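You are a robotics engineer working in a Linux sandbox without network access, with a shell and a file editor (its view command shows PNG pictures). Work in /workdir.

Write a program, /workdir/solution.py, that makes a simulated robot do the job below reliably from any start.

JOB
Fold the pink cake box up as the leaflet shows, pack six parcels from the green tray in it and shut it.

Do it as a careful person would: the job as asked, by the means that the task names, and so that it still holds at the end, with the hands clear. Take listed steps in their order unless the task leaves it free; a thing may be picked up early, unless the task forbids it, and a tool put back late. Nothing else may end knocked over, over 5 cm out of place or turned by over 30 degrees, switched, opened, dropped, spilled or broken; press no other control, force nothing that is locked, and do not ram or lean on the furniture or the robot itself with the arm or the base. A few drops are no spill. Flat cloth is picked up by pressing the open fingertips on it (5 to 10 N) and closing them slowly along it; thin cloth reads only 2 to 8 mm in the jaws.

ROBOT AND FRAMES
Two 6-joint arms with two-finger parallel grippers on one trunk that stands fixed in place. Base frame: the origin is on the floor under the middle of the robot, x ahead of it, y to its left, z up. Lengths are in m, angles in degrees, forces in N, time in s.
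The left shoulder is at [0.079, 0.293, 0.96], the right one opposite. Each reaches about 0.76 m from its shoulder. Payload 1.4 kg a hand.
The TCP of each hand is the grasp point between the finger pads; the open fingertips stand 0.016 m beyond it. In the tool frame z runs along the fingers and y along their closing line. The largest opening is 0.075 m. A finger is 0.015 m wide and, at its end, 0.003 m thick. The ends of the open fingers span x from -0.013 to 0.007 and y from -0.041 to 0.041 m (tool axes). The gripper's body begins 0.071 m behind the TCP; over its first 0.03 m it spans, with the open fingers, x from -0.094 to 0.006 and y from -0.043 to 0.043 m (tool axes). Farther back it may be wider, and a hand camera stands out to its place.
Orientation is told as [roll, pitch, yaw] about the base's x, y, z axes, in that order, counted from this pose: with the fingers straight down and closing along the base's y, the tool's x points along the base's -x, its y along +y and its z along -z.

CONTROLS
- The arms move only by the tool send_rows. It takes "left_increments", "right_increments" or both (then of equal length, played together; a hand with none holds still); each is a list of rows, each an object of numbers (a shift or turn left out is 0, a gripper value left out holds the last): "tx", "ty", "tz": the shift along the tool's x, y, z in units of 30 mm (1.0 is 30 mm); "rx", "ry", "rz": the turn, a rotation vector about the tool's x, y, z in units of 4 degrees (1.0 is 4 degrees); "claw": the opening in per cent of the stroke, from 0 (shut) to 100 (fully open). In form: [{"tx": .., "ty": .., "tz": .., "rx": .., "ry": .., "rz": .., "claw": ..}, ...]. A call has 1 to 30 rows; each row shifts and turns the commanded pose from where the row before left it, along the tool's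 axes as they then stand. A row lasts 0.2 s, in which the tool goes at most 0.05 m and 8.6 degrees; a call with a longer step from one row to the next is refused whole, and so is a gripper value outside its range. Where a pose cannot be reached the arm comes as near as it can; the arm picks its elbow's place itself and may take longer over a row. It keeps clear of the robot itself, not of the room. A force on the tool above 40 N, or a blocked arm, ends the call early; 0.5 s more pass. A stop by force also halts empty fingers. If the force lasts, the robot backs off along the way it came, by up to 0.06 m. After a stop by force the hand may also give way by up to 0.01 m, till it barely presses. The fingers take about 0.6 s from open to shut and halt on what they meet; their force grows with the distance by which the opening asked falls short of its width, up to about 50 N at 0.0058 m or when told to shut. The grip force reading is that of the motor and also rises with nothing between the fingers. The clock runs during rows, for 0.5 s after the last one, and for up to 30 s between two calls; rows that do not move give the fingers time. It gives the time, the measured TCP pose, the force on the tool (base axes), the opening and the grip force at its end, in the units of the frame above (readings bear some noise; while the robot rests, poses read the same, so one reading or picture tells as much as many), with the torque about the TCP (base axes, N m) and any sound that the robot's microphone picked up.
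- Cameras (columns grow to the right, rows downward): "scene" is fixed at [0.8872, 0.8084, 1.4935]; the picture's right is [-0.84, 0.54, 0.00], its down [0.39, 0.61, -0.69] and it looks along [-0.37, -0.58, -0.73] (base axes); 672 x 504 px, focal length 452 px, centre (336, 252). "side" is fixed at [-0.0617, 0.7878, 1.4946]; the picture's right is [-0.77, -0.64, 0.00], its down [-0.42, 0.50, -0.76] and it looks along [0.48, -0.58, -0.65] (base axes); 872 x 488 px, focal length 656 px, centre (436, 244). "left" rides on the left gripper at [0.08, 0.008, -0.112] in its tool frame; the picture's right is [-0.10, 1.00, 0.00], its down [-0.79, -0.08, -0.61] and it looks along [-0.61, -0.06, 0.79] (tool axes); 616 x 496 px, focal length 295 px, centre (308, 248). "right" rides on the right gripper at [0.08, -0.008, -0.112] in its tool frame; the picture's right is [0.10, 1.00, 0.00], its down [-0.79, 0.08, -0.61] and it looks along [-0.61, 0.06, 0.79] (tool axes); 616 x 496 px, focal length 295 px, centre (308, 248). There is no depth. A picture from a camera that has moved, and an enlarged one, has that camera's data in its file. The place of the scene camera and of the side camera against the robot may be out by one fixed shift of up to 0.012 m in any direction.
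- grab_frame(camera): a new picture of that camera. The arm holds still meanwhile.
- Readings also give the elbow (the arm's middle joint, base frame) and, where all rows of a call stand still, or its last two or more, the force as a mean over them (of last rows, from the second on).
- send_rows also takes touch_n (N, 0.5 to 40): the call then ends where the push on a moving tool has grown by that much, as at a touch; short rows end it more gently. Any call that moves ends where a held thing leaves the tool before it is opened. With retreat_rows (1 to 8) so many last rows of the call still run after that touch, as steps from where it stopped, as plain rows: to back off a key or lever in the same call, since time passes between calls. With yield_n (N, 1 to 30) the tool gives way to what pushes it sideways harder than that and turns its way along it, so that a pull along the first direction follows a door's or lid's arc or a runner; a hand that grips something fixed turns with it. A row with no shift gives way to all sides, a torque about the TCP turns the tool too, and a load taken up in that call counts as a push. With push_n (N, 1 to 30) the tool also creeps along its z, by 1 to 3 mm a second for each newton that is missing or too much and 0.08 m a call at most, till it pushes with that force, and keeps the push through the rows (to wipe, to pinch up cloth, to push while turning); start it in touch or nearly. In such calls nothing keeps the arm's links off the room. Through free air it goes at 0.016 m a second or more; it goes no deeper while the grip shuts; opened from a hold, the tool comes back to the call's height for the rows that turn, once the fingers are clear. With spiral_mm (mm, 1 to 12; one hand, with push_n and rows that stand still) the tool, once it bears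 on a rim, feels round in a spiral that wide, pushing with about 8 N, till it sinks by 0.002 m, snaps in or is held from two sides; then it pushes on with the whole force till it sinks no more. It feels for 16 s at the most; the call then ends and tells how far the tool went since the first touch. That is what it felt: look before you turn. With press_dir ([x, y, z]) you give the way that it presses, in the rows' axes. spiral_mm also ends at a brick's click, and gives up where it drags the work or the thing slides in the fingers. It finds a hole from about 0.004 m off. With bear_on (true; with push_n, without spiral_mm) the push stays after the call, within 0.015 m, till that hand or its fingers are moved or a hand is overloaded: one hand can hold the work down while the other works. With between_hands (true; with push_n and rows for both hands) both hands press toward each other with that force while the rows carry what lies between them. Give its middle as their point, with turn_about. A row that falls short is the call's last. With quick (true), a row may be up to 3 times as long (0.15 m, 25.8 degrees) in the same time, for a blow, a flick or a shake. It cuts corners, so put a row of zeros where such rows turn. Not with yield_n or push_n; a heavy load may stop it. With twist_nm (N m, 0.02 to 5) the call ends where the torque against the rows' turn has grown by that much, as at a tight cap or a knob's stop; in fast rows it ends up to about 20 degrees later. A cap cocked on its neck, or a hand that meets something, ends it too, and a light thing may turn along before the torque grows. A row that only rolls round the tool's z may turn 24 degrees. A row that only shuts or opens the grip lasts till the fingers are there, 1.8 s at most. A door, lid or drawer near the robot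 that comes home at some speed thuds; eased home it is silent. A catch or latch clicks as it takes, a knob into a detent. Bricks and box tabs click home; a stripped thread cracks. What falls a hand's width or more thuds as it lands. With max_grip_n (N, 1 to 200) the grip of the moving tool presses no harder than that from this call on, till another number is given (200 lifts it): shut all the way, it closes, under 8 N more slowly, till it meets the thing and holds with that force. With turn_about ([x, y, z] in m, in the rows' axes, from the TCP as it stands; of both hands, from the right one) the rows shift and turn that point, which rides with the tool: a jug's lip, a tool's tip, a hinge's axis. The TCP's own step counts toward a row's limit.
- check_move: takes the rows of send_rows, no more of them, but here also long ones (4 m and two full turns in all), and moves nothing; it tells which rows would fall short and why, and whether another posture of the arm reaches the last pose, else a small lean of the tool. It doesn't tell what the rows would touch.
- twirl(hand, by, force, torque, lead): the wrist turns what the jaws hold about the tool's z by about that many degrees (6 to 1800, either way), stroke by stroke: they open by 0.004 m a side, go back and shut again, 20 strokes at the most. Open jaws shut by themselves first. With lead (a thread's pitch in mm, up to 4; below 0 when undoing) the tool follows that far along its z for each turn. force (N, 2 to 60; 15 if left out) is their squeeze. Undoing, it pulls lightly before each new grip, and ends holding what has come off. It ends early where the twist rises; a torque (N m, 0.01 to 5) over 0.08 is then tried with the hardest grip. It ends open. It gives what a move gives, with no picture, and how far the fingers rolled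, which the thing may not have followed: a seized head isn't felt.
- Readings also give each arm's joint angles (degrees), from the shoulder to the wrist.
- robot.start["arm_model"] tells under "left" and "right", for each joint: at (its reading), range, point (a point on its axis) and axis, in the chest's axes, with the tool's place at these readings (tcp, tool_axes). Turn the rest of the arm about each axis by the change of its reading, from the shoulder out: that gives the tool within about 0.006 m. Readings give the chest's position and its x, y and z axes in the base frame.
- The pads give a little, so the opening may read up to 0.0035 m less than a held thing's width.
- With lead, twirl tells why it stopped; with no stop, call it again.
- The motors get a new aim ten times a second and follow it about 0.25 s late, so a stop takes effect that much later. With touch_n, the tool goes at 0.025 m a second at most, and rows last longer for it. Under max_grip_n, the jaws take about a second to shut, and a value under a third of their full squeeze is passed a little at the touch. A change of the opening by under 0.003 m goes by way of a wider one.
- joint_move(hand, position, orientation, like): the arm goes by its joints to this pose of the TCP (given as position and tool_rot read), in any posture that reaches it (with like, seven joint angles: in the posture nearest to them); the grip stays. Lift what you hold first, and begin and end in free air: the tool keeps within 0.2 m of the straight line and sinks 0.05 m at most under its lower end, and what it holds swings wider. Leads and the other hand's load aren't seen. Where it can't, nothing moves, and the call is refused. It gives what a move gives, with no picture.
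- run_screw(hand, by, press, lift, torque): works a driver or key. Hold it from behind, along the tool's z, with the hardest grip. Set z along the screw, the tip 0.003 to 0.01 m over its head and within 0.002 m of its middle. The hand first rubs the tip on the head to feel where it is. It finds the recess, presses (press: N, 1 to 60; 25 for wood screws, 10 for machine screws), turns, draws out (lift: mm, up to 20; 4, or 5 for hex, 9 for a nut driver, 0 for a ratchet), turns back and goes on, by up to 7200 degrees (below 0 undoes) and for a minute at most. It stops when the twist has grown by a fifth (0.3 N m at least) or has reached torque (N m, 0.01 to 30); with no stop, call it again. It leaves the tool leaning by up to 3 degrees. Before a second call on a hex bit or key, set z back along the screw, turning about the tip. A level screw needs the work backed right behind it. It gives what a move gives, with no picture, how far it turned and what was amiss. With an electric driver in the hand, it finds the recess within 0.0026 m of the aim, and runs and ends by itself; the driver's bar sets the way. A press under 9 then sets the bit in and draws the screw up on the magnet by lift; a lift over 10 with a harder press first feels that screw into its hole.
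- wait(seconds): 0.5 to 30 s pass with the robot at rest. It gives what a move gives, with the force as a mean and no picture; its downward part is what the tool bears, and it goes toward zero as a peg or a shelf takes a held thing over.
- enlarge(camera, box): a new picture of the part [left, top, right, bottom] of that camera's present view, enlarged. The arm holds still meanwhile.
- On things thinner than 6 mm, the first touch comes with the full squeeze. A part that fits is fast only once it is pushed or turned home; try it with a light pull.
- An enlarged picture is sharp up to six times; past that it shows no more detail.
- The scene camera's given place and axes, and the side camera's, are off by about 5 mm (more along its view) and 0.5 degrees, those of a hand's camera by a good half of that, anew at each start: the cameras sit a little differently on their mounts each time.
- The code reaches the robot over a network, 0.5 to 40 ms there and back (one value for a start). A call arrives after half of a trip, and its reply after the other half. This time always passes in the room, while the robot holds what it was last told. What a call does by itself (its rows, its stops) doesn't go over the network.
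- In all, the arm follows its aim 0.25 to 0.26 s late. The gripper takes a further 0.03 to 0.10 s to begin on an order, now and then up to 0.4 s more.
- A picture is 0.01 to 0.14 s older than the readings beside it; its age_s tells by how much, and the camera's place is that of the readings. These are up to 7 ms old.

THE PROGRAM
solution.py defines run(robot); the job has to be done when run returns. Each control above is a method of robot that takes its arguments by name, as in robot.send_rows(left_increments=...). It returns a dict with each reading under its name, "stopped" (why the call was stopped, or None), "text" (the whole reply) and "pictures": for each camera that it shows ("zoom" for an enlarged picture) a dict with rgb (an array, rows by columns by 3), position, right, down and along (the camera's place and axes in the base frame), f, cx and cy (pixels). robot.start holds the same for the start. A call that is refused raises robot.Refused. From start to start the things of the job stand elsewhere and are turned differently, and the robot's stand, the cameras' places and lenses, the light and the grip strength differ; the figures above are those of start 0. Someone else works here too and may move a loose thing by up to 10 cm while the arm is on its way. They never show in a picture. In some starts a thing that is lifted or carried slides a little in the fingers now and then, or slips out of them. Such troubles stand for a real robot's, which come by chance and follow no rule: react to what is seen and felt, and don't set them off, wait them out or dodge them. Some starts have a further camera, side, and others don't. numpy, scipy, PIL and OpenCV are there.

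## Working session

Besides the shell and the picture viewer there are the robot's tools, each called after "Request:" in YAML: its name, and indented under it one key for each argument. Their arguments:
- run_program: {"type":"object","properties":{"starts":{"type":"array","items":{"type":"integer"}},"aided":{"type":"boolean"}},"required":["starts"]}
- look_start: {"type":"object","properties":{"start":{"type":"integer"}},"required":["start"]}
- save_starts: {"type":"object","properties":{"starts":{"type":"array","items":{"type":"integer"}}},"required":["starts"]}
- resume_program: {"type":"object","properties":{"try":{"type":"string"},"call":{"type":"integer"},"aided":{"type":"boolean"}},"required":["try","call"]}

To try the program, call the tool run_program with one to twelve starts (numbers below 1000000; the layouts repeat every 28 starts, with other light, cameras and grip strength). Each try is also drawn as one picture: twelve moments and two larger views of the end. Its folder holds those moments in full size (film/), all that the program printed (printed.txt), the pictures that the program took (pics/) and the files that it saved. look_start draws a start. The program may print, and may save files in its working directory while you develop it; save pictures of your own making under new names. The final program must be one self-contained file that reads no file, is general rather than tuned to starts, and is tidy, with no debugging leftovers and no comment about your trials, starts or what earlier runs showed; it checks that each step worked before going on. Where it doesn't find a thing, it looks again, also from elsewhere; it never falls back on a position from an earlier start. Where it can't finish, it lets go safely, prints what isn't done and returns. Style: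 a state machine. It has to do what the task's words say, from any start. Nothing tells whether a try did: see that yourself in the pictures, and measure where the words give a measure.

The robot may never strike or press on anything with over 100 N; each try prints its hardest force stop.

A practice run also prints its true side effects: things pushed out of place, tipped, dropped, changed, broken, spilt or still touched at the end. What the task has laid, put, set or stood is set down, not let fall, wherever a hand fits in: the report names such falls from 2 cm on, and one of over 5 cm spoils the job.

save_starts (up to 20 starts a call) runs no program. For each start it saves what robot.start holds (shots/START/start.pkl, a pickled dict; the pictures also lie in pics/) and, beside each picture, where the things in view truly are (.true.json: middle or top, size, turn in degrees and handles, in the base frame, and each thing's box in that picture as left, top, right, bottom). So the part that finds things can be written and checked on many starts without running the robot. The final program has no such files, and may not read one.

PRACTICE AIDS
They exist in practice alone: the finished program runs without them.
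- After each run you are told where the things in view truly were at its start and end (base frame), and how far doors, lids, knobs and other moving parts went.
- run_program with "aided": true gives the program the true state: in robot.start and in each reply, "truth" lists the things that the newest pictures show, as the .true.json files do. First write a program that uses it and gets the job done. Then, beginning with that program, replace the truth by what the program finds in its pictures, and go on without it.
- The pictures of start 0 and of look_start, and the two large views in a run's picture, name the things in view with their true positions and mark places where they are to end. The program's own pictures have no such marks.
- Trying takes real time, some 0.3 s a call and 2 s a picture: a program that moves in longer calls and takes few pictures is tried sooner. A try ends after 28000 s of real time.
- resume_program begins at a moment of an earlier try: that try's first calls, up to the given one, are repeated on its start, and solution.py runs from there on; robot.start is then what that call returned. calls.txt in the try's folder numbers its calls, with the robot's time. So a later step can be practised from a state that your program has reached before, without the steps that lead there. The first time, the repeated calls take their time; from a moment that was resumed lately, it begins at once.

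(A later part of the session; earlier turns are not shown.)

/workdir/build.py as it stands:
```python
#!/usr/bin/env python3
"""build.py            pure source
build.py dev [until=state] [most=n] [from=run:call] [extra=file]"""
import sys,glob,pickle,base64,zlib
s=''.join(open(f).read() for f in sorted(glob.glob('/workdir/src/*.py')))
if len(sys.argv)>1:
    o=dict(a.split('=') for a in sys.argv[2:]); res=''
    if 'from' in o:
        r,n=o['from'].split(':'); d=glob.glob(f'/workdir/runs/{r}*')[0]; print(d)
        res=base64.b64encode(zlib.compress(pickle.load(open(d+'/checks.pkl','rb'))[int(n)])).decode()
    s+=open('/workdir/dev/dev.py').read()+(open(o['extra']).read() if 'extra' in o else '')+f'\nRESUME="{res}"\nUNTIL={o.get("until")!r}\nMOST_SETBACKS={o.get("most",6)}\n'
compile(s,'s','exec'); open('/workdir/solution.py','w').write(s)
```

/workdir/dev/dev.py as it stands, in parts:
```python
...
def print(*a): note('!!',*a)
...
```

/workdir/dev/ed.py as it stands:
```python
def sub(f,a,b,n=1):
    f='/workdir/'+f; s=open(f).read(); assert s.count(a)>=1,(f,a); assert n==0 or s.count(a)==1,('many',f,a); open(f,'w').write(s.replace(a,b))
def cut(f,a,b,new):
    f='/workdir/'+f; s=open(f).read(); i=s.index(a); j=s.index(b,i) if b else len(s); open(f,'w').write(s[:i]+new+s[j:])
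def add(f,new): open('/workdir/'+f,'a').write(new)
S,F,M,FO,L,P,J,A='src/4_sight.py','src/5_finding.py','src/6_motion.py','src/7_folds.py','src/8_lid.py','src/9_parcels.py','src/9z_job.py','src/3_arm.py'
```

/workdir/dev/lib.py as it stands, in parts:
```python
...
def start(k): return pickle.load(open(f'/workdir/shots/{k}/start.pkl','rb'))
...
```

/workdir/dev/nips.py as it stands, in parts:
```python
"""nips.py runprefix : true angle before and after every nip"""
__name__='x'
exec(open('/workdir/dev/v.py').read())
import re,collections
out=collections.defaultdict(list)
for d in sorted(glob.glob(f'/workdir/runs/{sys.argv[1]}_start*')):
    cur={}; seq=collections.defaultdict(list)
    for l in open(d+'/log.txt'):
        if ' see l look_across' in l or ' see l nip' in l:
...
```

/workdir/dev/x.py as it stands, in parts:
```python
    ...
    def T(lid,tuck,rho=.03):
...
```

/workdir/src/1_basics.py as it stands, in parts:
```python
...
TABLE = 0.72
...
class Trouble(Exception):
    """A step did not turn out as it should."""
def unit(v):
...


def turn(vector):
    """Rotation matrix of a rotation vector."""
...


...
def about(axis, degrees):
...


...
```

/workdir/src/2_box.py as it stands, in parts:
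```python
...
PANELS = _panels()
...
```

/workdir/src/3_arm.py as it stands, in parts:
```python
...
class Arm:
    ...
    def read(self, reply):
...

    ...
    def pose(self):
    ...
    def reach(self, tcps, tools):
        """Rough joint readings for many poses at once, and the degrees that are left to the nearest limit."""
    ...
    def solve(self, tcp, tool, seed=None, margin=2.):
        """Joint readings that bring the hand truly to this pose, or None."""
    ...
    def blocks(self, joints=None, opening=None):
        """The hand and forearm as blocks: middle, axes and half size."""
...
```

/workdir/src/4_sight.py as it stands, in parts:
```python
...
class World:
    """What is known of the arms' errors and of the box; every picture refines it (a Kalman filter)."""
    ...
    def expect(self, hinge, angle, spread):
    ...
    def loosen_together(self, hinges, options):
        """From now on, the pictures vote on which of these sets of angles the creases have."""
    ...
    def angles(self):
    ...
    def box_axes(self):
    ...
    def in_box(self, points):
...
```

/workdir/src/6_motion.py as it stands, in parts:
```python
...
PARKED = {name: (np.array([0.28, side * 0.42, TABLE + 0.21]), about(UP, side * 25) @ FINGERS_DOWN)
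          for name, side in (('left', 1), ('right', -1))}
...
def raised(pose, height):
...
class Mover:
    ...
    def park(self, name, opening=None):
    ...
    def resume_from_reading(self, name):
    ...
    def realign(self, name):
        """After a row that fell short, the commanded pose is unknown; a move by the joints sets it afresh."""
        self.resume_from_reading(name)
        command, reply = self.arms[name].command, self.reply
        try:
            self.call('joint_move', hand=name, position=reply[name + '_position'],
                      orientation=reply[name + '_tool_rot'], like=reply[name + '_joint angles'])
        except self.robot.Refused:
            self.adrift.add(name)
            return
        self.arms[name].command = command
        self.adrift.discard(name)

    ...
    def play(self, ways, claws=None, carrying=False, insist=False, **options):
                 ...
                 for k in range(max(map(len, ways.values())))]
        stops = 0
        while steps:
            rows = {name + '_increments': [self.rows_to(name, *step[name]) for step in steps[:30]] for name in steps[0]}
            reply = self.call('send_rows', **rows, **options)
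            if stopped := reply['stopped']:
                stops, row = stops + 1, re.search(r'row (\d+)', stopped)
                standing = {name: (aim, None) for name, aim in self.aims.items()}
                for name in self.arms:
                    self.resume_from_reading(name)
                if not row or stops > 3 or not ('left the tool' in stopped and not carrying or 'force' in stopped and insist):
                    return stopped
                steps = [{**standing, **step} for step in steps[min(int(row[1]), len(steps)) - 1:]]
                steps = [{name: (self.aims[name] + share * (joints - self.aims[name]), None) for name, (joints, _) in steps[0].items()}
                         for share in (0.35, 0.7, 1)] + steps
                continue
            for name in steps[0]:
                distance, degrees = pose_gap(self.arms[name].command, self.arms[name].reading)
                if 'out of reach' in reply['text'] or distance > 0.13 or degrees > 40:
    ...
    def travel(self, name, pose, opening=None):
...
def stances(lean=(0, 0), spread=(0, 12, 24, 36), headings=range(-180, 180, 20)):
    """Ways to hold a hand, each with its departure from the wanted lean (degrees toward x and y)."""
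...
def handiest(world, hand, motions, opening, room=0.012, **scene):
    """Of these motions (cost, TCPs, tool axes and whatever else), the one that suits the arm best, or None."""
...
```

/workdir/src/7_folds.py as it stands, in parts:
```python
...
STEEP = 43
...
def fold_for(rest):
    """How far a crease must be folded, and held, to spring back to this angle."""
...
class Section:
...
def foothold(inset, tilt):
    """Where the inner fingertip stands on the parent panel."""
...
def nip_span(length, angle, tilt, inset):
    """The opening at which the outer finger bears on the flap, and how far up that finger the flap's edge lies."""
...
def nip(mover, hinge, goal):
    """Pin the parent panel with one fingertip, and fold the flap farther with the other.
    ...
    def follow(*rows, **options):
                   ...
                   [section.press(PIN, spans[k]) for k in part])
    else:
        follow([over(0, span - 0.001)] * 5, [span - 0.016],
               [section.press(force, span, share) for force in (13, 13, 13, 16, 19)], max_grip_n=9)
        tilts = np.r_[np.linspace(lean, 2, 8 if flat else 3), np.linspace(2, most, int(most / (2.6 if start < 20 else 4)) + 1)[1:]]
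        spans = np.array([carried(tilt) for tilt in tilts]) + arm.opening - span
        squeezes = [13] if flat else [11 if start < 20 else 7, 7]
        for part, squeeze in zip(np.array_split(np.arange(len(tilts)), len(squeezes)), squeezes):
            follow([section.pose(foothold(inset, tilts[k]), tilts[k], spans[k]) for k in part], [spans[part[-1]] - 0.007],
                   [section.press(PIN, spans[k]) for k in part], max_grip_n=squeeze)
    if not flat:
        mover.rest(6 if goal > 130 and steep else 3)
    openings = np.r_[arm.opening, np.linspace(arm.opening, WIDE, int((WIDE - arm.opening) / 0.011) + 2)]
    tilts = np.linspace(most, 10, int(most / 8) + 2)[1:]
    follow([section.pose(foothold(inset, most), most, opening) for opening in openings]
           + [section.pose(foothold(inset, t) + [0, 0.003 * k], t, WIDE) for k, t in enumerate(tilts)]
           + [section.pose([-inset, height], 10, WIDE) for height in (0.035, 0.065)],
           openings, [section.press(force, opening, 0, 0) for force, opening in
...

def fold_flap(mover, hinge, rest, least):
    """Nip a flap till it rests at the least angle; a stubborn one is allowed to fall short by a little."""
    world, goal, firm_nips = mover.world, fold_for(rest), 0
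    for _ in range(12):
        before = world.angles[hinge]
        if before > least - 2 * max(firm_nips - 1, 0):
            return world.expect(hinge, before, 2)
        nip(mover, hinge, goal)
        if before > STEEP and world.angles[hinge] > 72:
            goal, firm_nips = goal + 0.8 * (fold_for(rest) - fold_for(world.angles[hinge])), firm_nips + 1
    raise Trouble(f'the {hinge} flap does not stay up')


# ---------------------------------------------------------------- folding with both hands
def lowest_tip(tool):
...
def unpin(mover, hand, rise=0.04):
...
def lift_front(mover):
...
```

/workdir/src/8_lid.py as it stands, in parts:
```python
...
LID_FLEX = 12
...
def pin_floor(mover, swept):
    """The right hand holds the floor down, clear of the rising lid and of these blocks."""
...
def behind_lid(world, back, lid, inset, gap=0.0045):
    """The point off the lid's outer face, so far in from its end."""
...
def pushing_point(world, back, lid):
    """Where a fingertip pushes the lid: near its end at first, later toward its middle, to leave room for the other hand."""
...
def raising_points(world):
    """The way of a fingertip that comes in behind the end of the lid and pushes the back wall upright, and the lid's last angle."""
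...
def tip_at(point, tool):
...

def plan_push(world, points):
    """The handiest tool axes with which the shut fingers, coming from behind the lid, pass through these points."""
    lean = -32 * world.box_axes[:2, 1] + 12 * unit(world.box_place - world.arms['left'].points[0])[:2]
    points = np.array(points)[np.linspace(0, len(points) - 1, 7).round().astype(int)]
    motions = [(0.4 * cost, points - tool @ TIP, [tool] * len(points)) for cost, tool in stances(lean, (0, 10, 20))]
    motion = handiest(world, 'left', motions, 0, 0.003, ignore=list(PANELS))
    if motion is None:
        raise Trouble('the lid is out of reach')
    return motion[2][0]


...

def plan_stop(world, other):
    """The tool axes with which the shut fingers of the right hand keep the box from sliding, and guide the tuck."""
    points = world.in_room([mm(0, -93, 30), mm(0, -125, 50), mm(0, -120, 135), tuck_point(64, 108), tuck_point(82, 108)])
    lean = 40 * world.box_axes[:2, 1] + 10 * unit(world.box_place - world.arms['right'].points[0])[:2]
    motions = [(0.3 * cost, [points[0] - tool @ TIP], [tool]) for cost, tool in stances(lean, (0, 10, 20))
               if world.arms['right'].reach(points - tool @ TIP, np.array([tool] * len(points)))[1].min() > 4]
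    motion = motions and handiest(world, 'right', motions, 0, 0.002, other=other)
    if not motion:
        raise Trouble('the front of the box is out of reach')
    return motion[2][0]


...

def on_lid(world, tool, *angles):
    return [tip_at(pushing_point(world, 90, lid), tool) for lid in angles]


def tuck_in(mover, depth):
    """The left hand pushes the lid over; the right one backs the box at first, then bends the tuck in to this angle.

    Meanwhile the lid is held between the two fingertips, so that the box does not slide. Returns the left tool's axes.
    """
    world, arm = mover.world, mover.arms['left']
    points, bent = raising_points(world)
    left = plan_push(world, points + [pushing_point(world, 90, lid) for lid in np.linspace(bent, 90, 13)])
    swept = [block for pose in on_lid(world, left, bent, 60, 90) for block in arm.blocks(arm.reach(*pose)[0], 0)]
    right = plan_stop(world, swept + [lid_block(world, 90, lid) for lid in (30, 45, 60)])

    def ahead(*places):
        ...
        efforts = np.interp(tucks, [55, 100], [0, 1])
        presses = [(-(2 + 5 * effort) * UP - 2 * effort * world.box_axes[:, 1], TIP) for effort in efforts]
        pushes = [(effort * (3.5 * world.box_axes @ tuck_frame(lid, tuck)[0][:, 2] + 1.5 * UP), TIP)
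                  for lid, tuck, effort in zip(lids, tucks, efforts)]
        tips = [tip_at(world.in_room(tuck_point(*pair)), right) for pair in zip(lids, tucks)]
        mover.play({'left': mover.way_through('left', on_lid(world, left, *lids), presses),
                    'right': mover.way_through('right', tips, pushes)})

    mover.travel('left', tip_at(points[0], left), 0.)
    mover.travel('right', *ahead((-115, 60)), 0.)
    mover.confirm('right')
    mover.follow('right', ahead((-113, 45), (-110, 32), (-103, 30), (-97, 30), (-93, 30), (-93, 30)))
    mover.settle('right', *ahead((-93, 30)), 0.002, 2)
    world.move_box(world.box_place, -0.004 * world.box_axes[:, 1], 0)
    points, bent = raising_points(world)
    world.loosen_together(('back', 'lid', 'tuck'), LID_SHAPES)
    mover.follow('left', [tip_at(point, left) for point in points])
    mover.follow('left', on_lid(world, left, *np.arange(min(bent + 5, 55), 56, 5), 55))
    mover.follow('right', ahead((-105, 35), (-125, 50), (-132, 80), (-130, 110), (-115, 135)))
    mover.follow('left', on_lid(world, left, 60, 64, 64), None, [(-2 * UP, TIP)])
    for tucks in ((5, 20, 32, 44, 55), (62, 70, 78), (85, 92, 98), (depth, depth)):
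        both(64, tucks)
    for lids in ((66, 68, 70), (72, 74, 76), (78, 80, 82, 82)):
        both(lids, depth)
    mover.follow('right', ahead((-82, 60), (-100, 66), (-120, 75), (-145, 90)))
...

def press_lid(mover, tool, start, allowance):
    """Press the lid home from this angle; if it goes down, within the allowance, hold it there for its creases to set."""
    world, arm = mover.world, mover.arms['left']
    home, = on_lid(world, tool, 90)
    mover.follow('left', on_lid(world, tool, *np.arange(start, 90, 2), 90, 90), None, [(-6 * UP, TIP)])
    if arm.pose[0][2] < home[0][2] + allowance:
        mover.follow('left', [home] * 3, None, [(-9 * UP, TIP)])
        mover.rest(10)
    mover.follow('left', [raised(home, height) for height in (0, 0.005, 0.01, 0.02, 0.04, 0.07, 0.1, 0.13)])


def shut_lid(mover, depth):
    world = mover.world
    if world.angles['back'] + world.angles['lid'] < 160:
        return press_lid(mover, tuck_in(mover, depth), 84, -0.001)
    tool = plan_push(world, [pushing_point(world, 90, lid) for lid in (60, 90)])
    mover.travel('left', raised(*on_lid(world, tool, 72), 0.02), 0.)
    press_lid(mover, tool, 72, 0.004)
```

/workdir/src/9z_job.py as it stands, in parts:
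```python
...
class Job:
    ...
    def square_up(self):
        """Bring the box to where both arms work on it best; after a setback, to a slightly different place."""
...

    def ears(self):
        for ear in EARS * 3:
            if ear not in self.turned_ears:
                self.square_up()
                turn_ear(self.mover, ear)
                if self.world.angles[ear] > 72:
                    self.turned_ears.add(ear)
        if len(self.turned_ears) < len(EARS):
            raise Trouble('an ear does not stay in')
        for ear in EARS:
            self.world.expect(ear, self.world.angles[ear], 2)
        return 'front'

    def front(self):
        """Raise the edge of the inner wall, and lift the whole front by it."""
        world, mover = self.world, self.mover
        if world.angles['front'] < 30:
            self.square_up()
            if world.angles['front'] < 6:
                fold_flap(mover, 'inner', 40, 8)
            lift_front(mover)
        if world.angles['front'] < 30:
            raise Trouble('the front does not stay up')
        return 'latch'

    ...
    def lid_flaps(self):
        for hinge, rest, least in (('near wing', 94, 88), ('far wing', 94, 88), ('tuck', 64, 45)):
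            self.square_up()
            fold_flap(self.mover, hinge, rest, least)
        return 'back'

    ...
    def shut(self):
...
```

```bash
cd /workdir && sed -n 1,213p src/3_arm.py
```

```text
# ---------------------------------------------------------------- the arms
FINGERTIP = 0.016
STROKE = 0.075
# How far ahead the wrist and the hand's camera must stay of the trunk.
TRUNK_TO_WRIST, TRUNK_TO_CAMERA = 0.15, 0.195
LINK = 0.045
JOINTS = [0, 1, 3, 4, 5, 6]
# The errors of an arm: a small turn and shift ahead of each joint, each joint's sag per N m,
# and the turn and shift of the camera on its mount.
ARM_ERRORS = 48
SAG, MOUNT = slice(36, 42), slice(42, 48)
USUAL_SAG = np.radians([0, 0.03, 0.05, 0.5, 0.6, 0])
MOTOR_GIVE = np.radians([0.17, 0.17, 0.14, 3.0, 3.0, 4.5])


def finger_points(side, opening):
    """Corners of a finger in the tool's frame."""
    profile = mm((6, 16, 3), (-7, 16, 3), (6, -14, 8), (-33, -14, 7), (6, -53, 24), (-65, -40, 14),
                 (-94, -48, 22), (-94, -66, 22), (6, -66, 24))
    return np.array([(x, side * (opening / 2 + y), z) for x, z, thick in profile for y in (0, thick)])


def block_points(low, high):
    return mm(*[(x, y, z) for x in (low[0], high[0]) for y in (low[1], high[1]) for z in (low[2], high[2])])


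PALM = block_points((-96, -45, -85), (7, 45, -63))
WRIST = block_points((-92, -30, -190), (-14, 30, -85))
STALK = block_points((-20, -20, -134), (100, 20, -98))


def _outline_points(sections, spacing):
    """Points round a body that is given by its cross-sections: z, least and most x, least and most y."""
    sections, points = np.array(sections, float), []
    for z in np.linspace(sections[0, 0], sections[-1, 0], int(np.ptp(sections[:, 0]) / spacing) + 2):
        x0, x1, y0, y1 = (np.interp(z, sections[:, 0], column) for column in sections.T[1:])
        xs, ys = (np.linspace(a, b, int((b - a) / spacing) + 2) for a, b in ((x0, x1), (y0, y1)))
        points += [(x, y, z) for x in xs for y in ys if x in (x0, x1) or y in (y0, y1) or z == sections[-1, 0]]
    return np.array(points) / 1000


FINGER_SKIN = _outline_points([(-66, -94, 6, 0, 24), (-48, -94, 6, 0, 20), (-40, -65, 6, 0, 17), (-26, -45, 6, 0, 12),
                               (-6, -26, 6, 0, 7), (16, -7, 6, 0, 3)], 9)
BODY_SKIN = np.vstack([_outline_points([(-100, -96, 7, -55, 55), (-64, -96, 7, -55, 55)], 12),
                       _outline_points([(-225, -90, 0, -40, 40), (-100, -90, -5, -35, 35)], 18),
                       _outline_points([(-134, 0, 100, -22, 22), (-96, 0, 100, -22, 22)], 12)])


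def hand_skin(opening):
    """Points all over the hand, and the gap that each should keep from other things."""
    finger = FINGER_SKIN + [0, opening / 2, 0]
    points = np.vstack([finger, finger * [1, -1, 1], BODY_SKIN])
    return points, np.clip(0.12 * (FINGERTIP - points[:, 2]) - 0.001, -0.003, 0.01)


def camera_pose(picture):
    return np.array(picture['position']), nearest_rotation(np.column_stack([picture[k] for k in ('right', 'down', 'along')]))


class Arm:
    """Kinematics of one arm, as its motors read it and as it truly stands."""

    def __init__(self, name, start, errors):
        model, chest = start['arm_model'][name], np.round(start['chest position'], 3)
        self.name, self.errors = name, errors
        self.home = np.radians(model['at'])[JOINTS]
        self.limits = np.radians(model['range'])[JOINTS]
        self.points = np.array(model['point'])[JOINTS] + chest
        self.axes = np.array([unit(a) for a in np.array(model['axis'])[JOINTS]])
        self.tcp = np.array(model['tcp']) + chest
        self.tool = nearest_rotation(np.array(model['tool_axes']).T)
        self.read(start)
        self.command = self.reading
        place, axes = camera_pose(start['pictures'][name])
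        self.camera = (place - self.reading[0]) @ self.reading[1], self.reading[1].T @ axes

    def error_spread(self):
        spread = np.zeros(ARM_ERRORS)
        for i, axis in enumerate(self.axes):
            spread[6 * i:6 * i + 6] = [np.radians(0.3)] * 3 + [0.0008] * 3
        spread[:6] = [np.radians(1.0)] * 3 + [0.003] * 3
        spread[SAG] = np.radians([1e-3, 0.05, 0.15, 0.3, 0.3, 0.1])
        spread[MOUNT] = [np.radians(0.35)] * 3 + [0.004] * 3
        cover = np.diag(spread ** 2)
        for i, axis in enumerate(self.axes):
            cover[6 * i:6 * i + 3, 6 * i:6 * i + 3] += np.outer(axis, axis) * np.radians(1.2 if i < 2 else 2.2) ** 2
        return cover

    def read(self, reply):
        name = self.name
        self.joints = np.radians(reply[name + '_joint angles'])[JOINTS]
        self.reading = (np.array(reply[name + '_position']),
                        Rotation.from_euler('xyz', reply[name + '_tool_rot'], degrees=True).as_matrix() @ FINGERS_DOWN)
        self.opening = reply[name + '_grip_width']
        self.force = np.array(reply.get(name + '_mean force', reply[name + '_ft_force']))

    def chain(self, joints, errors=None):
        """TCP, tool axes, and for each joint its point, its axis and the axes of the link ahead of it."""
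        links, points = np.zeros((6, 3, 3)), np.zeros((6, 3))
        axes, shift = np.eye(3), np.zeros(3)
        for i in range(6):
            links[i], points[i] = axes, axes @ self.points[i] + shift
            if errors is not None:
                points[i] += axes @ errors[6 * i + 3:6 * i + 6]
                axes = axes @ turn(errors[6 * i:6 * i + 3])
            axes = axes @ turn(self.axes[i] * (joints[i] - self.home[i]))
            shift = points[i] - axes @ self.points[i]
        return axes @ self.tcp + shift, axes @ self.tool, points, np.einsum('ijk,ik->ij', links, self.axes), links

    def weight_torques(self, joints):
        tcp, tool, points, axes, _ = self.chain(joints)
        centres = np.array([points[0], (points[1] + points[2]) / 2, (points[2] + points[3]) / 2,
                            points[4], points[5], tcp + tool @ mm(-40, 0, -100)])
        weights = 9.81 * np.array([0, 1.5, 1.0, 0.45, 0.4, 0.7])
        levers = np.array([weights[i:] @ (centres[i:] - points[i]) for i in range(6)])
        return (cross(levers, -UP) * axes).sum(1)

    def true_chain(self, joints):
        return self.chain(joints + (USUAL_SAG + self.errors[SAG]) * self.weight_torques(joints), self.errors)

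    def corrected(self, place, axes):
        """Where a frame on the hand truly is that the motors read at this place."""
        (read_tcp, read_tool), (tcp, tool) = self.chain(self.joints)[:2], self.true_chain(self.joints)[:2]
        change = tool @ read_tool.T
        return tcp + change @ (place - read_tcp), change @ axes

    @property
    def pose(self):
        return self.corrected(*self.reading)

    def reach(self, tcps, tools):
        """Rough joint readings for many poses at once, and the degrees that are left to the nearest limit."""
        (base, shoulder, elbow, wrist, side, roll), (swing, pitch, _, _, yaw, twist) = self.points, self.axes
        crossing = side + yaw * ((roll - side) @ yaw)
        hubs = tcps + tools @ ((crossing - self.tcp) @ self.tool)
        turns = np.zeros(hubs.shape[:-1] + (6,))
        turns[..., 0] = angle_about(swing, crossing - base, hubs - base)
        centres = base + spun(hubs - base, swing, -turns[..., 0])
        ahead, across = (spun(tools @ (v @ self.tool), swing, -turns[..., 0]) for v in (twist, yaw))
        turns[..., 4] = (np.arcsin(np.clip(ahead @ pitch, -1, 1)) - np.arcsin(twist @ pitch)) * np.sign(cross(yaw, twist) @ pitch)
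        bend = angle_about(pitch, spun(twist, yaw, turns[..., 4]), ahead)
        turns[..., 5] = angle_about(twist, yaw, spun(spun(across, pitch, -bend), yaw, -turns[..., 4]))
        span = centres - spun(crossing - wrist, pitch, bend) - shoulder
        upper, lower = elbow - shoulder, wrist - elbow
        cosine = ((span ** 2).sum(-1) - upper @ upper - lower @ lower) / (2 * np.linalg.norm(upper) * np.linalg.norm(lower))
        turns[..., 2] = np.arccos(np.clip(cosine, -1, 1)) - angle_about(pitch, upper, lower)
        turns[..., 1] = angle_about(pitch, upper + spun(lower, pitch, turns[..., 2]), span)
        turns[..., 3] = bend - turns[..., 1] - turns[..., 2]
        offsets = (self.errors[:36].reshape(6, 6)[:, :3] * self.axes).sum(1)
        joints = (self.home + turns - offsets + np.pi) % (2 * np.pi) - np.pi
        room = np.minimum(np.degrees(joints - self.limits[:, 0]) - [0, 0, 20, 0, 0, 0], np.degrees(self.limits[:, 1] - joints) - [0, 0, 8, 0, 0, 0])
        eyes = tcps + tools @ self.camera[0]
        spare = np.minimum(hubs[..., 0] - TRUNK_TO_WRIST, eyes[..., 0] - TRUNK_TO_CAMERA + np.maximum(np.abs(eyes[..., 1]) - 0.2, 0))
        return joints, np.minimum(room.min(-1), 500 * spare)

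    def solve(self, tcp, tool, seed=None, margin=2.):
        """Joint readings that bring the hand truly to this pose, or None."""
        low, high = self.limits[:, 0] + np.radians(margin), self.limits[:, 1] - np.radians(margin)
        if seed is None:
            seed = self.reach(tcp, tool)[0]
        joints, last = np.clip(seed, low, high), np.inf
        for _ in range(40):
            place, axes, points, joint_axes, _ = self.true_chain(joints)
            miss = np.r_[tcp - place, 0.2 * turn_vector(tool @ axes.T)]
            size = np.linalg.norm(miss)
            if size < 1e-4:
                return joints
            if abs(last - size) < 2e-5:
                break
            slopes = np.vstack([cross(joint_axes, place - points).T, 0.2 * joint_axes.T])
            step = slopes.T @ np.linalg.solve(slopes @ slopes.T + 5e-5 * np.eye(6), miss)
            joints, last = np.clip(joints + step * min(1, 0.4 / np.abs(step).max()), low, high), size
        return None

    def pushing(self, joints, force, point):
        """Joint aims with which the soft arm, standing at these angles, pushes so at a point of the tool."""
        tcp, tool, points, axes, _ = self.true_chain(joints)
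        aims = joints + (MOTOR_GIVE + USUAL_SAG) * (cross(axes, tcp + tool @ point - points) @ force)
        return np.clip(aims, *(self.limits + [0.01, -0.01]).T)

    def blocks(self, joints=None, opening=None):
        """The hand and forearm as blocks: middle, axes and half size."""
        tcp, tool, points = self.true_chain(self.joints if joints is None else joints)[:3]
        half = 500 * (self.opening if opening is None else opening)
        corners = [((-28, -half - 7, -8), (6, half + 7, 16)), ((-55, -half - 14, -33), (6, half + 14, -8)),
                   ((-96, -half - 24, -66), (7, half + 24, -33)), ((-96, -62, -100), (7, 62, -64)),
                   ((-90, -42, -260), (0, 42, -100)), ((0, -22, -134), (100, 22, -96))]
        blocks = [(tcp + tool @ (mm(*low) + mm(*high)) / 2, tool, (mm(*high) - mm(*low)) / 2) for low, high in corners]
        for start, end in zip(points[2:5], points[3:6]):
            axes = np.linalg.qr(np.column_stack([end - start, UP, [1, 2, 3]]))[0]
            blocks.append(((start + end) / 2, axes, np.array([np.linalg.norm(end - start) / 2, 0, 0]) + LINK))
        return blocks

    def spine(self, joints):
        """Roughly, points along the middle of the links from the elbow on, for many postures at once."""
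        turns = joints - self.home + (self.errors[:36].reshape(6, 6)[:, :3] * self.axes).sum(1)
        points = np.repeat(self.points[None], len(joints), 0)
        for i in range(4, -1, -1):
            points[:, i + 1:] = self.points[i] + spun(points[:, i + 1:] - self.points[i], self.axes[i], turns[:, i, None])
        return np.hstack([np.linspace(points[:, i], points[:, i + 1], count, axis=1) for i, count in ((2, 8), (3, 3), (4, 3))])

    def hand_parts(self, opening=None):
        opening = self.opening if opening is None else opening
        return [finger_points(1, opening), finger_points(-1, opening), PALM, WRIST, STALK]

    def bodies(self):
        """The arm as convex point clouds in the room, the hand's parts first."""
        tcp, tool, points = self.true_chain(self.joints)[:3]
        ball = np.vstack([np.eye(3), -np.eye(3), block_points((-600,) * 3, (600,) * 3)])
        links = [np.vstack([points[i] + 0.05 * ball, points[i + 1] + 0.05 * ball]) for i in range(1, 5)]
        return [tcp + part @ tool.T for part in self.hand_parts()] + links
```

```bash
cd /workdir && cat dev/v.py; cat dev/dry.py | head -90; ls dev
```

```text
"""v.py run n0 n1 [hinges,...] : per-call trace"""
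import sys
exec(open('/workdir/dev/lib.py').read())
SHORT['tuck']='lid flap'
def opened(run):
    d=sorted(glob.glob(f'/workdir/runs/{run}*'))[0]; st,pics,log,L=pickle.load(open(d+'/log.pkl','rb')); st['pictures']=pics
    return d,st,log,L
def true_angles(truth): return {k:t['now'] for k,v in SHORT.items() for t in truth or [] if t['name'].endswith(v) and 'now' in t}
def true_box(truth): return next(([*t['centre'],t['yaw'],t['tilt']] for t in truth or [] if t['name']=='pink cake box'),None)
def ab(k): return ''.join(x[0] for x in k.split()) if ' ' in k else k[:3]
def at(run,n):
    """world and view as at the look of call n"""
    d,st,log,L=opened(run); l=[l for l in L if l['n']==n]; w=World(st); e=[e for e in log if e['n']==n][0]
    if l: w.state[:]=l[0]['state']; w.cover=l[0]['cover'].astype('f8'); w.loose={(h,) if isinstance(h,str) else h:(a.reshape(len(a),-1),b) for h,(a,b) in l[0]['loose'].items()}
    else: w.state[:]=e['state']
    r=[x for x in log if x['n']<=n and 'left_position' in x['reply']][-1]['reply']
    for a in w.arms.values(): a.read(r)
    shots=[x['n'] for x in log if x['call'] in('grab_frame','enlarge')]; fs=sorted(glob.glob(d+'/pics/*.png'),key=lambda f:int(f.split('/')[-1].split('_')[0]))
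    fs=[f for f in fs if not f.split('/')[-1].startswith('000')]; f=fs[shots.index(n)] if len(fs)==len(shots) else fs[-len(shots):][shots.index(n)]; p=json.load(open(f[:-4]+'.json')); p['rgb']=cv2.imread(f)[...,::-1].copy()
    for k in('position','right','down','along'): p[k]=np.array(p[k])
    return w,View(w,e['args']['camera'],p),e
if __name__=='__main__':
    d,st,log,L=opened(sys.argv[1]); w=World(st); H=sys.argv[4].split(',') if len(sys.argv)>4 else []; I=lambda v:' '.join('%.0f'%x for x in v)
    for e in log:
        if int(sys.argv[2])<=e['n']<=int(sys.argv[3]) and e['call'] in('send_rows','wait'):
            r=e['reply']; w.state[:]=e['state']; T=true_angles(r.get('truth')); B=true_box(r.get('truth'))
            fn=[x for x in e['where'] if x[0] not in('call','play','follow','run','line','rest','grip')][0]; s='%d %s'%(e['n'],fn[0][:9])
            hands=[h for h in w.arms if h+'_increments' in e['args']]
            if not hands and e['args'].get('seconds',0)<1: continue
            for h in hands or ['left']:
                a=w.arms[h]; a.read(r); p,R=a.pose
                tips=[w.in_box(p+R@[0,k*a.opening/2,.016])*1e3+[0,0,1.5] for k in((1,-1) if a.opening>.002 else (0,))]
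                s+=' %s%s [%s] F[%s] w%.1f/%.0f'%(h[0],e['args'].get(h+'_increments',''),'|'.join(map(I,tips)),I(a.force@w.box_axes),a.opening*1e3,r[h+'_finger_force'])
            if B: s+=' box[%s]'%I([*(w.in_box(B[:3])*1e3),B[3]-w.box_lie[2]])
            print(s,*['%s=%.0f'%(ab(k),v) for k,v in T.items() if ab(k) in H],(r['stopped'] or '')[11:17])
"""kinematic dry run: dry.py starts..."""
import os,sys; os.environ['OMP_NUM_THREADS']=os.environ['OPENBLAS_NUM_THREADS']='1'
exec(open('/workdir/dev/lib.py').read()); cv2.setNumThreads(1)
import traceback
class Refused(Exception): pass
class Mock:
    Refused=Refused
    def __init__(s,k):
        s.start=start(k); s.w=World(s.start); s.A=s.w.arms; s.t=0; s.n=0; s.pics=0; s.open={h:.075 for h in s.A}; s.job=None; s.low=[]
    def reply(s,**x):
        r=dict(stopped=None,text='',time=s.t,**x); s.n+=1
        for h,a in s.A.items():
            p,R=a.chain(a.joints)[:2]; j=np.zeros(7); j[JOINTS]=np.degrees(a.joints)
            grip=s.job.state in('take','put') and s.open[h]<.001
            r.update({h+'_position':p,h+'_tool_rot':Rotation.from_matrix(R@FINGERS_DOWN).as_euler('xyz',degrees=True),h+'_joint angles':j,h+'_grip_width':.035 if grip else max(s.open[h],.002*(s.job.state not in('take','put'))),h+'_ft_force':[0,0,0],h+'_finger_force':20*grip})
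        return r
    def send_rows(s,**a):
        n=0
        for h,arm in s.A.items():
            for row in a.get(h+'_increments',[]):
                if 'claw' in row: s.open[h]=row['claw']*.00075
            if h+'_increments' in a: n=len(a[h+'_increments']); arm.joints=s.job.mover.aims[h].copy()
        assert 0<n<=30; s.t+=.2*n+.5
        return s.reply(**({'heard':'click'} if sys._getframe(4).f_code.co_name=='press_rim' else {}))
    def wait(s,seconds): s.t+=seconds; return s.reply()
    def joint_move(s,**a): return s.reply()
    def grab_frame(s,camera): s.pics+=1; return dict(pictures={camera:s.start['pictures'][camera]})
    def enlarge(s,camera,box): s.pics+=1; return dict(pictures={'zoom':s.start['pictures'][camera]})
def dry(k):
    global find_parcels,find_tray,print,parcel_near
    out=[]; print=lambda *a:out.append(' '.join(map(str,a))); R=Mock(k); job=R.job=Job(R); w=job.world
    A={h:0 for h in HINGES}; tray=thing(k,'green tray'); P=[Parcel(np.array(t['centre']),t['yaw']) for t in thing(k,'parcel')]
    def study(w,v,*a):
        for hs,(ang,votes) in list(w.loose.items()):
            if votes.any(): continue
            h=hs[0]
            if 'ear' in h: A[h]=-8 if ang[-1,0]<30 else 89
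            elif h=='inner': A[h]=14
            elif hs==('front',): A[h]=42
            elif h=='front': A.update(front=90,rim=84,inner=96)
            elif h=='back' and ang[0,0]>30: A.update(back=88,lid=94)
            elif h=='back': A[h]=20 if ang[0,0]<5 else 41; A['lid']=4
            else: A[h]=22 if A[h]<8 else 52 if A[h]<36 else 90
            for h in hs: w.expect(h,A[h],2)
            w.loose[hs]=ang,votes+1
        return True
    World.study=study; World.fit_fingertips=lambda *a:2; World.__doc__=''
    find_parcels=lambda v,m,r:[(p.place,p.yaw,1.2) for p in ([job.spot(i) for i in job.packed]+P)[:6]]
    parcel_near=lambda v,place,d:min(P+[job.goal_for(Hold('right',0,0,False))],key=lambda p:np.linalg.norm(p.place-place))._replace(place=place) if 0 else PN[0]
    PN=[None]; tp=globals().setdefault('_tp',take_parcel)
    def take(m,p,h): PN[0]=p; out.append(h.hand[0]+'%d'%h.pitch+'s'*(h.shift>0)+'L'*h.lengthwise); tp(m,p,h)
    globals()['take_parcel']=take
    job.see_tray=job.mark_tray; t0=time.time()
    try:
        while job.state!='done' and sum(job.setbacks.values())<4:
            s0=job.state; job.step()
            if s0 in('survey','near_side','far_side'): out.append(str((w.box_lie*[1e3,1e3,1]).round().astype(int)))
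    except Exception: out.append(traceback.format_exc()[-700:])
    return '%d: %s | %s t=%.0f calls %d pics %d cpu %.0f'%(k,' '.join(out),job.state,R.t,R.n,R.pics,time.time()-t0)
if __name__=='__main__':
    from multiprocessing import Pool
    with Pool(2) as p:
        for r in p.imap(dry,[int(a) for a in sys.argv[1:]]): sys.stdout.write(r+'\n'); sys.stdout.flush()
a1.py
a2.py
a3.py
a4.py
a5.py
a6.py
base.py
common.py
dev.py
dev_old.py
drift.py
dry.py
e1.py
e10.py
e11.py
e12.py
e13.py
e14.py
e15.py
e16.py
e17.py
e18.py
e19.py
e2.py
e20.py
e21.py
e22.py
e23.py
e3.py
e4.py
e5.py
e6.py
e7.py
e8.py
e9.py
ed.py
feas.py
fit0.py
flat.py
lib.py
maps.py
model.py
nips.py
pic.py
rb.py
revision.py
t1.py
t2.py
t3.py
t4.py
t5.py
t6.py
tr.py
tr2.py
v.py
x.py
```

```bash
cd /workdir && cat > /tmp/p1.py <<'EOF'
exec(open('/workdir/dev/ed.py').read())
# 1 drift
sub(M,"""                for name in self.arms:
                    self.resume_from_reading(name)
""","""                self.adrift = set(self.arms)
                for name in self.arms:
                    self.resume_from_reading(name)
""")
sub(M,'"""After a row that fell short, the commanded pose is unknown; a move by the joints sets it afresh."""','"""After a stop, the commanded pose is not known well; a move by the joints sets it afresh."""')
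# 2 square up before every nip
cut(FO,"def fold_flap(","# ---------------------------------------------------------------- folding with both hands","")
sub(J,"""    def ears(self):
""",'''    def fold_flap(self, hinge, rest, least):
        """Nip a flap till it rests at the least angle; a stubborn one is allowed to fall short by a little."""
        world, goal, firm_nips = self.world, fold_for(rest), 0
        for _ in range(12):
            before = world.angles[hinge]
            if before > least - 2 * max(firm_nips - 1, 0):
                return world.expect(hinge, before, 2)
            self.square_up()
            nip(self.mover, hinge, goal)
            if before > STEEP and world.angles[hinge] > 72:
                goal, firm_nips = goal + 0.8 * (fold_for(rest) - fold_for(world.angles[hinge])), firm_nips + 1
        raise Trouble(f'the {hinge} flap does not stay up')

    def ears(self):
''')
sub(J,"""            self.square_up()
            if world.angles['front'] < 6:
                fold_flap(mover, 'inner', 40, 8)
            lift_front(mover)
""","""            if world.angles['front'] < 6:
                self.fold_flap('inner', 40, 8)
            self.square_up()
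            lift_front(mover)
""")
sub(J,"""        for hinge, rest, least in (('near wing', 94, 88), ('far wing', 94, 88), ('tuck', 64, 45)):
            self.square_up()
            fold_flap(self.mover, hinge, rest, least)
""",'''        """The wings must lean in, or they would come down on the side walls; the tuck must not, for it holds the lid shut."""
        for hinge, rest, least in (('near wing', 96, 92), ('far wing', 96, 92), ('tuck', 64, 45)):
            self.fold_flap(hinge, rest, least)
''')
# 3 tuck
sub(FO,"""            follow([section.pose(foothold(inset, tilts[k]), tilts[k], spans[k]) for k in part], [spans[part[-1]] - 0.007],
""","""            least = max(spans[part[-1]] - 0.007, nip_span(length, goal, tilts[part[-1]], inset)[0] - 0.001)
            follow([section.pose(foothold(inset, tilts[k]), tilts[k], spans[k]) for k in part], [least],
""")
EOF
python3 /tmp/p1.py; timeout 200 python3 dev/nips.py 073 | grep -i "wing\|tuck" | head -150 | cut -c1-150
```

```text
(no output)
```

```bash
cd /workdir && cat dev/nips.py; timeout 200 python3 dev/nips.py 073 | cut -c1-400 | head -40
```

```text
"""nips.py runprefix : true angle before and after every nip"""
__name__='x'
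exec(open('/workdir/dev/v.py').read())
import re,collections
out=collections.defaultdict(list)
for d in sorted(glob.glob(f'/workdir/runs/{sys.argv[1]}_start*')):
    cur={}; seq=collections.defaultdict(list)
    for l in open(d+'/log.txt'):
        if ' see l look_across' in l or ' see l nip' in l:
            for h,e,t in re.findall(r'(nea|far|nw|fw|tuc|inn)=(-?\d+)\((-?\d+)\)',l)[:1]:
                if 'look_across' in l: seq[h].append(t)
    print(d.split('start')[1],' | '.join(h+' '+' '.join(v) for h,v in seq.items()))
28 nea 15 28 65 86 | far 20 35 74 89 | nw 0 0 0 0 0 0 0 0 0 0 0 0 0 0 0 0 0 0 0 0 0 0 0 0 0 0 0 0 0 0 0 0 0 0 0 0 1 0 0 0 1 0 0 0 0 0 0 0 0 0 0 0
31 nea 22 50 84 | far 19 36 82 89 | nw 24 72 92 | fw 26 82 94 | tuc 28 42 92
32 nea 9 26 35 85 | far 13 30 74 90 | nw 9 30 74 90 | fw 4 4 31 85 92 | tuc 27 53
33 nea 17 31 66 84 | far 14 34 78 89 | nw 10 27 62 88 | fw 2 30 86 92 | tuc 24 44 64
35 nea 18 39 85 | far 19 33 70 88 | nw 15 45 88 | fw 27 81 93 | tuc 25 38 86
36 nea 19 38 83 | far 19 39 77 89 | nw 0 0 0 0 0 0 -2 -2 -2 -2
38 nea 21 26 32 34 85 | far 22 50 88 | nw 16 41 83 96 | fw 21 64 93 | tuc 29 39 86
43 nea 9 28 58 86 | far 15 31 73 88 | nw 6 31 75 87 92 | fw 0 0 1 1 1 1 0 1 1 0 0 2 1 1 1 0 6 16 23 66 90 | tuc 23 36 77
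46 nea 16 25 24 59 85 | far 18 43 86 | nw 1 0 0 0 0 0 0 0 0 1 0 0 1 1 5 22 46 84 90 | fw 28 88 | tuc 25 42
49 nea 19 35 85 | far 16 26 11 30 68 87 | nw 0 0 1 0 0 1 1 1 1 0 0 0 1 1 1 0 0 0 1 1 2 0 0 0 1 1 0 0 0 1 0 0 0 1 1 0 6 18 37 83 88 | fw 19 53 88 | tuc 28 51
51 nea 20 38 79 88 | far 16 28 67 87 | nw 0 0 27 58 82 94 | fw 0 12 42 92 | tuc 7 28 53
53 nea 17 33 39 84 | far 13 28 44 86 | nw 8 32 81 85 95 | fw 17 52 93 | tuc 23 32 53
```

```bash
cd /workdir && cat > /tmp/p2.py <<'EOF'
exec(open('/workdir/dev/ed.py').read())
cut(L,"def plan_push(","def plan_stop(",'''def pushing_poses(world, push, points):
    """The poses with the shut fingertips at these points; far behind the box, the fingers are raked to go under the lid."""
    tool, rake = push
    return [tip_at(point, turn(rake * np.interp(world.in_box(point)[1], [0.12, 0.28], [0, 1])) @ tool) for point in points]


def plan_push(world, points):
    """The handiest tool axes and rake with which the shut fingers, coming from behind the lid, pass through these points.

    A flat side of the fingers must face the lid: their slanting heel would press it down.
    """
    behind, radial = world.box_axes[:, 1], unit((world.box_place - world.arms['left'].points[0]) * [1, 1, 0])
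    rakes = [-np.radians(degrees) * axis for degrees in (12, 24) for axis in (world.box_axes[:, 0], unit(radial + [0, 0.6, 0]))]
    points, motions = np.array(points)[np.linspace(0, len(points) - 1, 7).round().astype(int)], []
    for cost, tool in stances(-32 * behind[:2] + 12 * radial[:2], (0, 10, 20)):
        for rake in [np.zeros(3)] + rakes if abs(tool[:, 0] @ behind) < 0.45 else []:
            tcps, tools = map(np.array, zip(*pushing_poses(world, (tool, rake), points)))
            if np.abs(tools[:, :, 0] @ behind).max() < 0.45:
                motions.append((0.25 * cost + 40 * max(0.6 + tools[0][:, 2] @ behind, 0), tcps, tools, (tool, rake)))
    motion = handiest(world, 'left', motions, 0, 0.003, ignore=list(PANELS))
    if motion is None:
        raise Trouble('the lid is out of reach')
    return motion[3]


def raise_back(mover):
    """Push the lid from behind till the back wall stands, and hold it there for the crease to set."""
    world = mover.world
    points, _ = raising_points(world)
    push = plan_push(world, points)
    mover.travel('left', *pushing_poses(world, push, points[:1]), 0.)
    if 'right' not in mover.pins:
        pin_floor(mover, mover.arms['left'].blocks())
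    points, bent = raising_points(world)
    way_back = ([pushing_point(world, back, lid) for back, lid in np.linspace((91, bent), (42, bent - LID_FLEX), 12)]
                + [behind_lid(world, 40, bent - LID_FLEX, inset) for inset in (0.01, -0.02, -0.05)])
    world.loosen_together(('back', 'lid'), list(product(range(10, 63, 4), range(0, 41, 8))))
    mover.follow('left', pushing_poses(world, push, points))
    mover.rest(8)
    mover.follow('left', pushing_poses(world, push, way_back))
    unpin(mover, 'right')
    mover.park('right')


''')
sub(L,"""def on_lid(world, tool, *angles):
    return [tip_at(pushing_point(world, 90, lid), tool) for lid in angles]
""","""def on_lid(world, push, *angles):
    return pushing_poses(world, push, [pushing_point(world, 90, lid) for lid in angles])
""")
sub(L,"mover.travel('left', tip_at(points[0], left), 0.)","mover.travel('left', *pushing_poses(world, left, points[:1]), 0.)")
sub(L,"mover.follow('left', [tip_at(point, left) for point in points])","mover.follow('left', pushing_poses(world, left, points))")
sub(L,"Returns the left tool's axes.","Returns how the left hand pushes.")
sub(L,"def press_lid(mover, tool, start, allowance):","def press_lid(mover, push, start, allowance):")
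sub(L,"home, = on_lid(world, tool, 90)","home, = on_lid(world, push, 90)")
sub(L,"on_lid(world, tool, *np.arange(start","on_lid(world, push, *np.arange(start")
sub(L,"""    tool = plan_push(world, [pushing_point(world, 90, lid) for lid in (60, 90)])
    mover.travel('left', raised(*on_lid(world, tool, 72), 0.02), 0.)
    press_lid(mover, tool, 72, 0.004)""","""    push = plan_push(world, [pushing_point(world, 90, lid) for lid in (60, 90)])
    mover.travel('left', raised(*on_lid(world, push, 72), 0.02), 0.)
    press_lid(mover, push, 72, 0.004)""")
EOF
python3 /tmp/p2.py; cat dev/lib.py | head -40; cat > /tmp/t1.py <<'EOF'
import os; os.environ['OMP_NUM_THREADS']=os.environ['OPENBLAS_NUM_THREADS']='1'
exec(open('/workdir/dev/lib.py').read())
w=World(start(0)); w.blocks['beyond']=np.array([.63,0,TABLE])+about([0,1,0],27)@[.3,0,0],about([0,1,0],27),np.array([.3,1,.5])
a=w.arms['right']; a.joints=a.solve(*PARKED['right'])
for lie in [(.4,.22,-8),(.385,.21,-3),(.41,.235,-13),(.42,.24,-4),(.44,.24,-13),(.455,.25,-15),(.46,.27,-9),(.4,.3,-8)]:
  w.box_lie=lie
  for back,lid,full in((14,2,0),(22,4,0),(50,4,1),(35,10,1)):
    w.expect('back',back,1); w.expect('lid',lid,1); t=time.time()
    pts,bent=raising_points(w); P=pts+([pushing_point(w,90,l) for l in np.linspace(bent,90,13)] if full else [])
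    try: push=plan_push(w,P)
    except Trouble as e: print(lie,back,e); continue
    wb=[pushing_point(w,b,l) for b,l in np.linspace((91,bent),(42,bent-12),12)]+[behind_lid(w,40,bent-12,i) for i in(.01,-.02,-.05)]
    ps=pushing_poses(w,push,P+([] if full else wb)); sl=w.arms['left'].reach(*map(np.array,zip(*ps)))[1]
    f=lambda R:'%3.0f %3.0f x.y %5.2f'%(*np.degrees(np.arcsin((w.box_axes.T@R)[:2,2])),(w.box_axes.T@R)[1,0])
    print(lie,back,'low',f(ps[2][1]),'| top',f(push[0]),'slack %.0f'%sl.min(),'%.1fs'%(time.time()-t))
EOF
./build.py dev >/dev/null; timeout 500 python3 /tmp/t1.py
```

```text
import glob,pickle,sys,time
for _f in sorted(glob.glob('/workdir/src/*.py')): exec(compile(open(_f).read(),_f,'exec'))
np.set_printoptions(suppress=True,linewidth=200,precision=2)
def save(n,im): cv2.imwrite(n,im[...,::-1])
def overlay(w,v):
    im=v.rgb.copy(); E=w.edges(v,w.frames())
    for u,b in zip(E.pixels,E.banded): cv2.circle(im,(int(u[0]),int(u[1])),1,(0,255,255) if b else (0,0,255),-1)
    cs,_=cv2.findContours(v.hidden.astype('u1'),cv2.RETR_LIST,cv2.CHAIN_APPROX_SIMPLE); cv2.drawContours(im,cs,-1,(0,255,0),1)
    return im
def grid(ims,n=3,size=None):
    size=size or ims[0].shape[1::-1]
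    ims=[cv2.resize(i,size,interpolation=cv2.INTER_AREA) for i in ims]; ims+= [ims[0]*0]*(-len(ims)%n)
    return np.vstack([np.hstack(ims[i:i+n]) for i in range(0,len(ims),n)])
class Fake:
    def __init__(s,start): s.start=start
def load(run,tag):
    d=pickle.loads(pickle.load(open(glob.glob(f'/workdir/runs/{run}*/checks.pkl')[0],'rb'))[tag])
    w=World(d['start']); w.state[:]=d['state']; w.cover=d['cover']; w.blocks=d.get('blocks',{}); m=Mover(Fake(d['start']),w); m.aims=d['aims']; m.trims=d['trims']; m.reply=d['reply']
    for h,a in w.arms.items(): a.read(d['reply']); a.command=d['cmd'][h]
    return m,w
def looks(run):
    start,L=pickle.load(open(glob.glob(f'/workdir/runs/{run}*/looks.pkl')[0],'rb'))
    return start,L
def at_look(start,l):
    w=World(start); w.state[:]=l['state']; w.cover=l['cover'].astype('f8')
    for h,a in w.arms.items(): a.read(l['reply'])
    return w,View(w,l['cam'],l['pic'])
SHORT={'near':'left side','far':'right side','near wing':'left lid wing','far wing':'right lid wing','rim':'wall top','inner':'inner wall','front':'front wall','back':'back wall','near front ear':'left front ear','far front ear':'right front ear','near back ear':'left back ear','far back ear':'right back ear','lid':'box lid','tuck':'tuck'}
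def tnow(l,part):
    r=[t['now'] for t in l['truth'] or [] if t['name'].endswith(SHORT.get(part,part)) and 'now' in t]
    return r[0] if r else None
import json
def start(k): return pickle.load(open(f'/workdir/shots/{k}/start.pkl','rb'))
def truth(k):
    T=[]
    for f in sorted(glob.glob(f'/workdir/shots/{k}/pics/*.true.json')):
        d=json.load(open(f))
        for t in (d if isinstance(d,list) else d.get('things')):
            if not any(t['name']==u['name'] and t.get('centre')==u.get('centre') for u in T): T.append(t)
    return T
(0.4, 0.22, -8) 14 low  30 -29 x.y  0.34 | top  30 -29 x.y  0.34 slack 18 0.1s
(0.4, 0.22, -8) 22 low  30 -29 x.y  0.34 | top  30 -29 x.y  0.34 slack 18 0.1s
(0.4, 0.22, -8) 50 low  30 -29 x.y  0.34 | top  30 -29 x.y  0.34 slack 19 0.1s
(0.4, 0.22, -8) 35 low  30 -29 x.y  0.34 | top  30 -29 x.y  0.34 slack 18 0.1s
(0.385, 0.21, -3) 14 low  30 -32 x.y -0.20 | top  30 -32 x.y -0.20 slack 19 0.1s
(0.385, 0.21, -3) 22 low  30 -32 x.y  0.10 | top  30 -32 x.y  0.10 slack 20 0.1s
(0.385, 0.21, -3) 50 low  30 -32 x.y  0.10 | top  30 -32 x.y  0.10 slack 21 0.1s
(0.385, 0.21, -3) 35 low  30 -32 x.y  0.38 | top  30 -32 x.y  0.38 slack 21 0.1s
(0.41, 0.235, -13) 14 low  29 -23 x.y  0.31 | top  22 -14 x.y  0.40 slack 14 0.1s
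(0.41, 0.235, -13) 22 low  22 -14 x.y  0.40 | top  22 -14 x.y  0.40 slack 19 0.1s
(0.41, 0.235, -13) 50 low  33 -28 x.y  0.24 | top  22 -14 x.y  0.40 slack 12 0.1s
(0.41, 0.235, -13) 35 low  29 -22 x.y  0.31 | top  22 -14 x.y  0.40 slack 14 0.1s
(0.42, 0.24, -4) 14 low  30 -30 x.y  0.38 | top  30 -30 x.y  0.38 slack 17 0.1s
(0.42, 0.24, -4) 22 low  30 -27 x.y  0.10 | top  25 -17 x.y  0.20 slack 19 0.1s
(0.42, 0.24, -4) 50 low  30 -30 x.y  0.38 | top  30 -30 x.y  0.38 slack 18 0.1s
(0.42, 0.24, -4) 35 low  29 -26 x.y  0.10 | top  25 -17 x.y  0.20 slack 19 0.1s
(0.44, 0.24, -13) 14 low  22 -14 x.y  0.40 | top  22 -14 x.y  0.40 slack 13 0.1s
(0.44, 0.24, -13) 22 low  22 -14 x.y  0.40 | top  22 -14 x.y  0.40 slack 13 0.1s
(0.44, 0.24, -13) 50 low  33 -27 x.y  0.24 | top  22 -14 x.y  0.40 slack 9 0.1s
(0.44, 0.24, -13) 35 low  29 -22 x.y  0.31 | top  22 -14 x.y  0.40 slack 9 0.1s
(0.455, 0.25, -15) 14 the lid is out of reach
(0.455, 0.25, -15) 22 the lid is out of reach
(0.455, 0.25, -15) 50 the lid is out of reach
(0.455, 0.25, -15) 35 the lid is out of reach
(0.46, 0.27, -9) 14 the lid is out of reach
(0.46, 0.27, -9) 22 the lid is out of reach
(0.46, 0.27, -9) 50 low  29 -21 x.y  0.07 | top  23 -14 x.y  0.13 slack 5 0.1s
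(0.46, 0.27, -9) 35 the lid is out of reach
(0.4, 0.3, -8) 14 low  24 -14 x.y  0.15 | top  24 -14 x.y  0.15 slack 13 0.1s
(0.4, 0.3, -8) 22 low  24 -14 x.y  0.15 | top  24 -14 x.y  0.15 slack 13 0.1s
(0.4, 0.3, -8) 50 low  29 -21 x.y  0.09 | top  24 -14 x.y  0.15 slack 10 0.1s
(0.4, 0.3, -8) 35 low  24 -14 x.y  0.15 | top  24 -14 x.y  0.15 slack 13 0.1s
```

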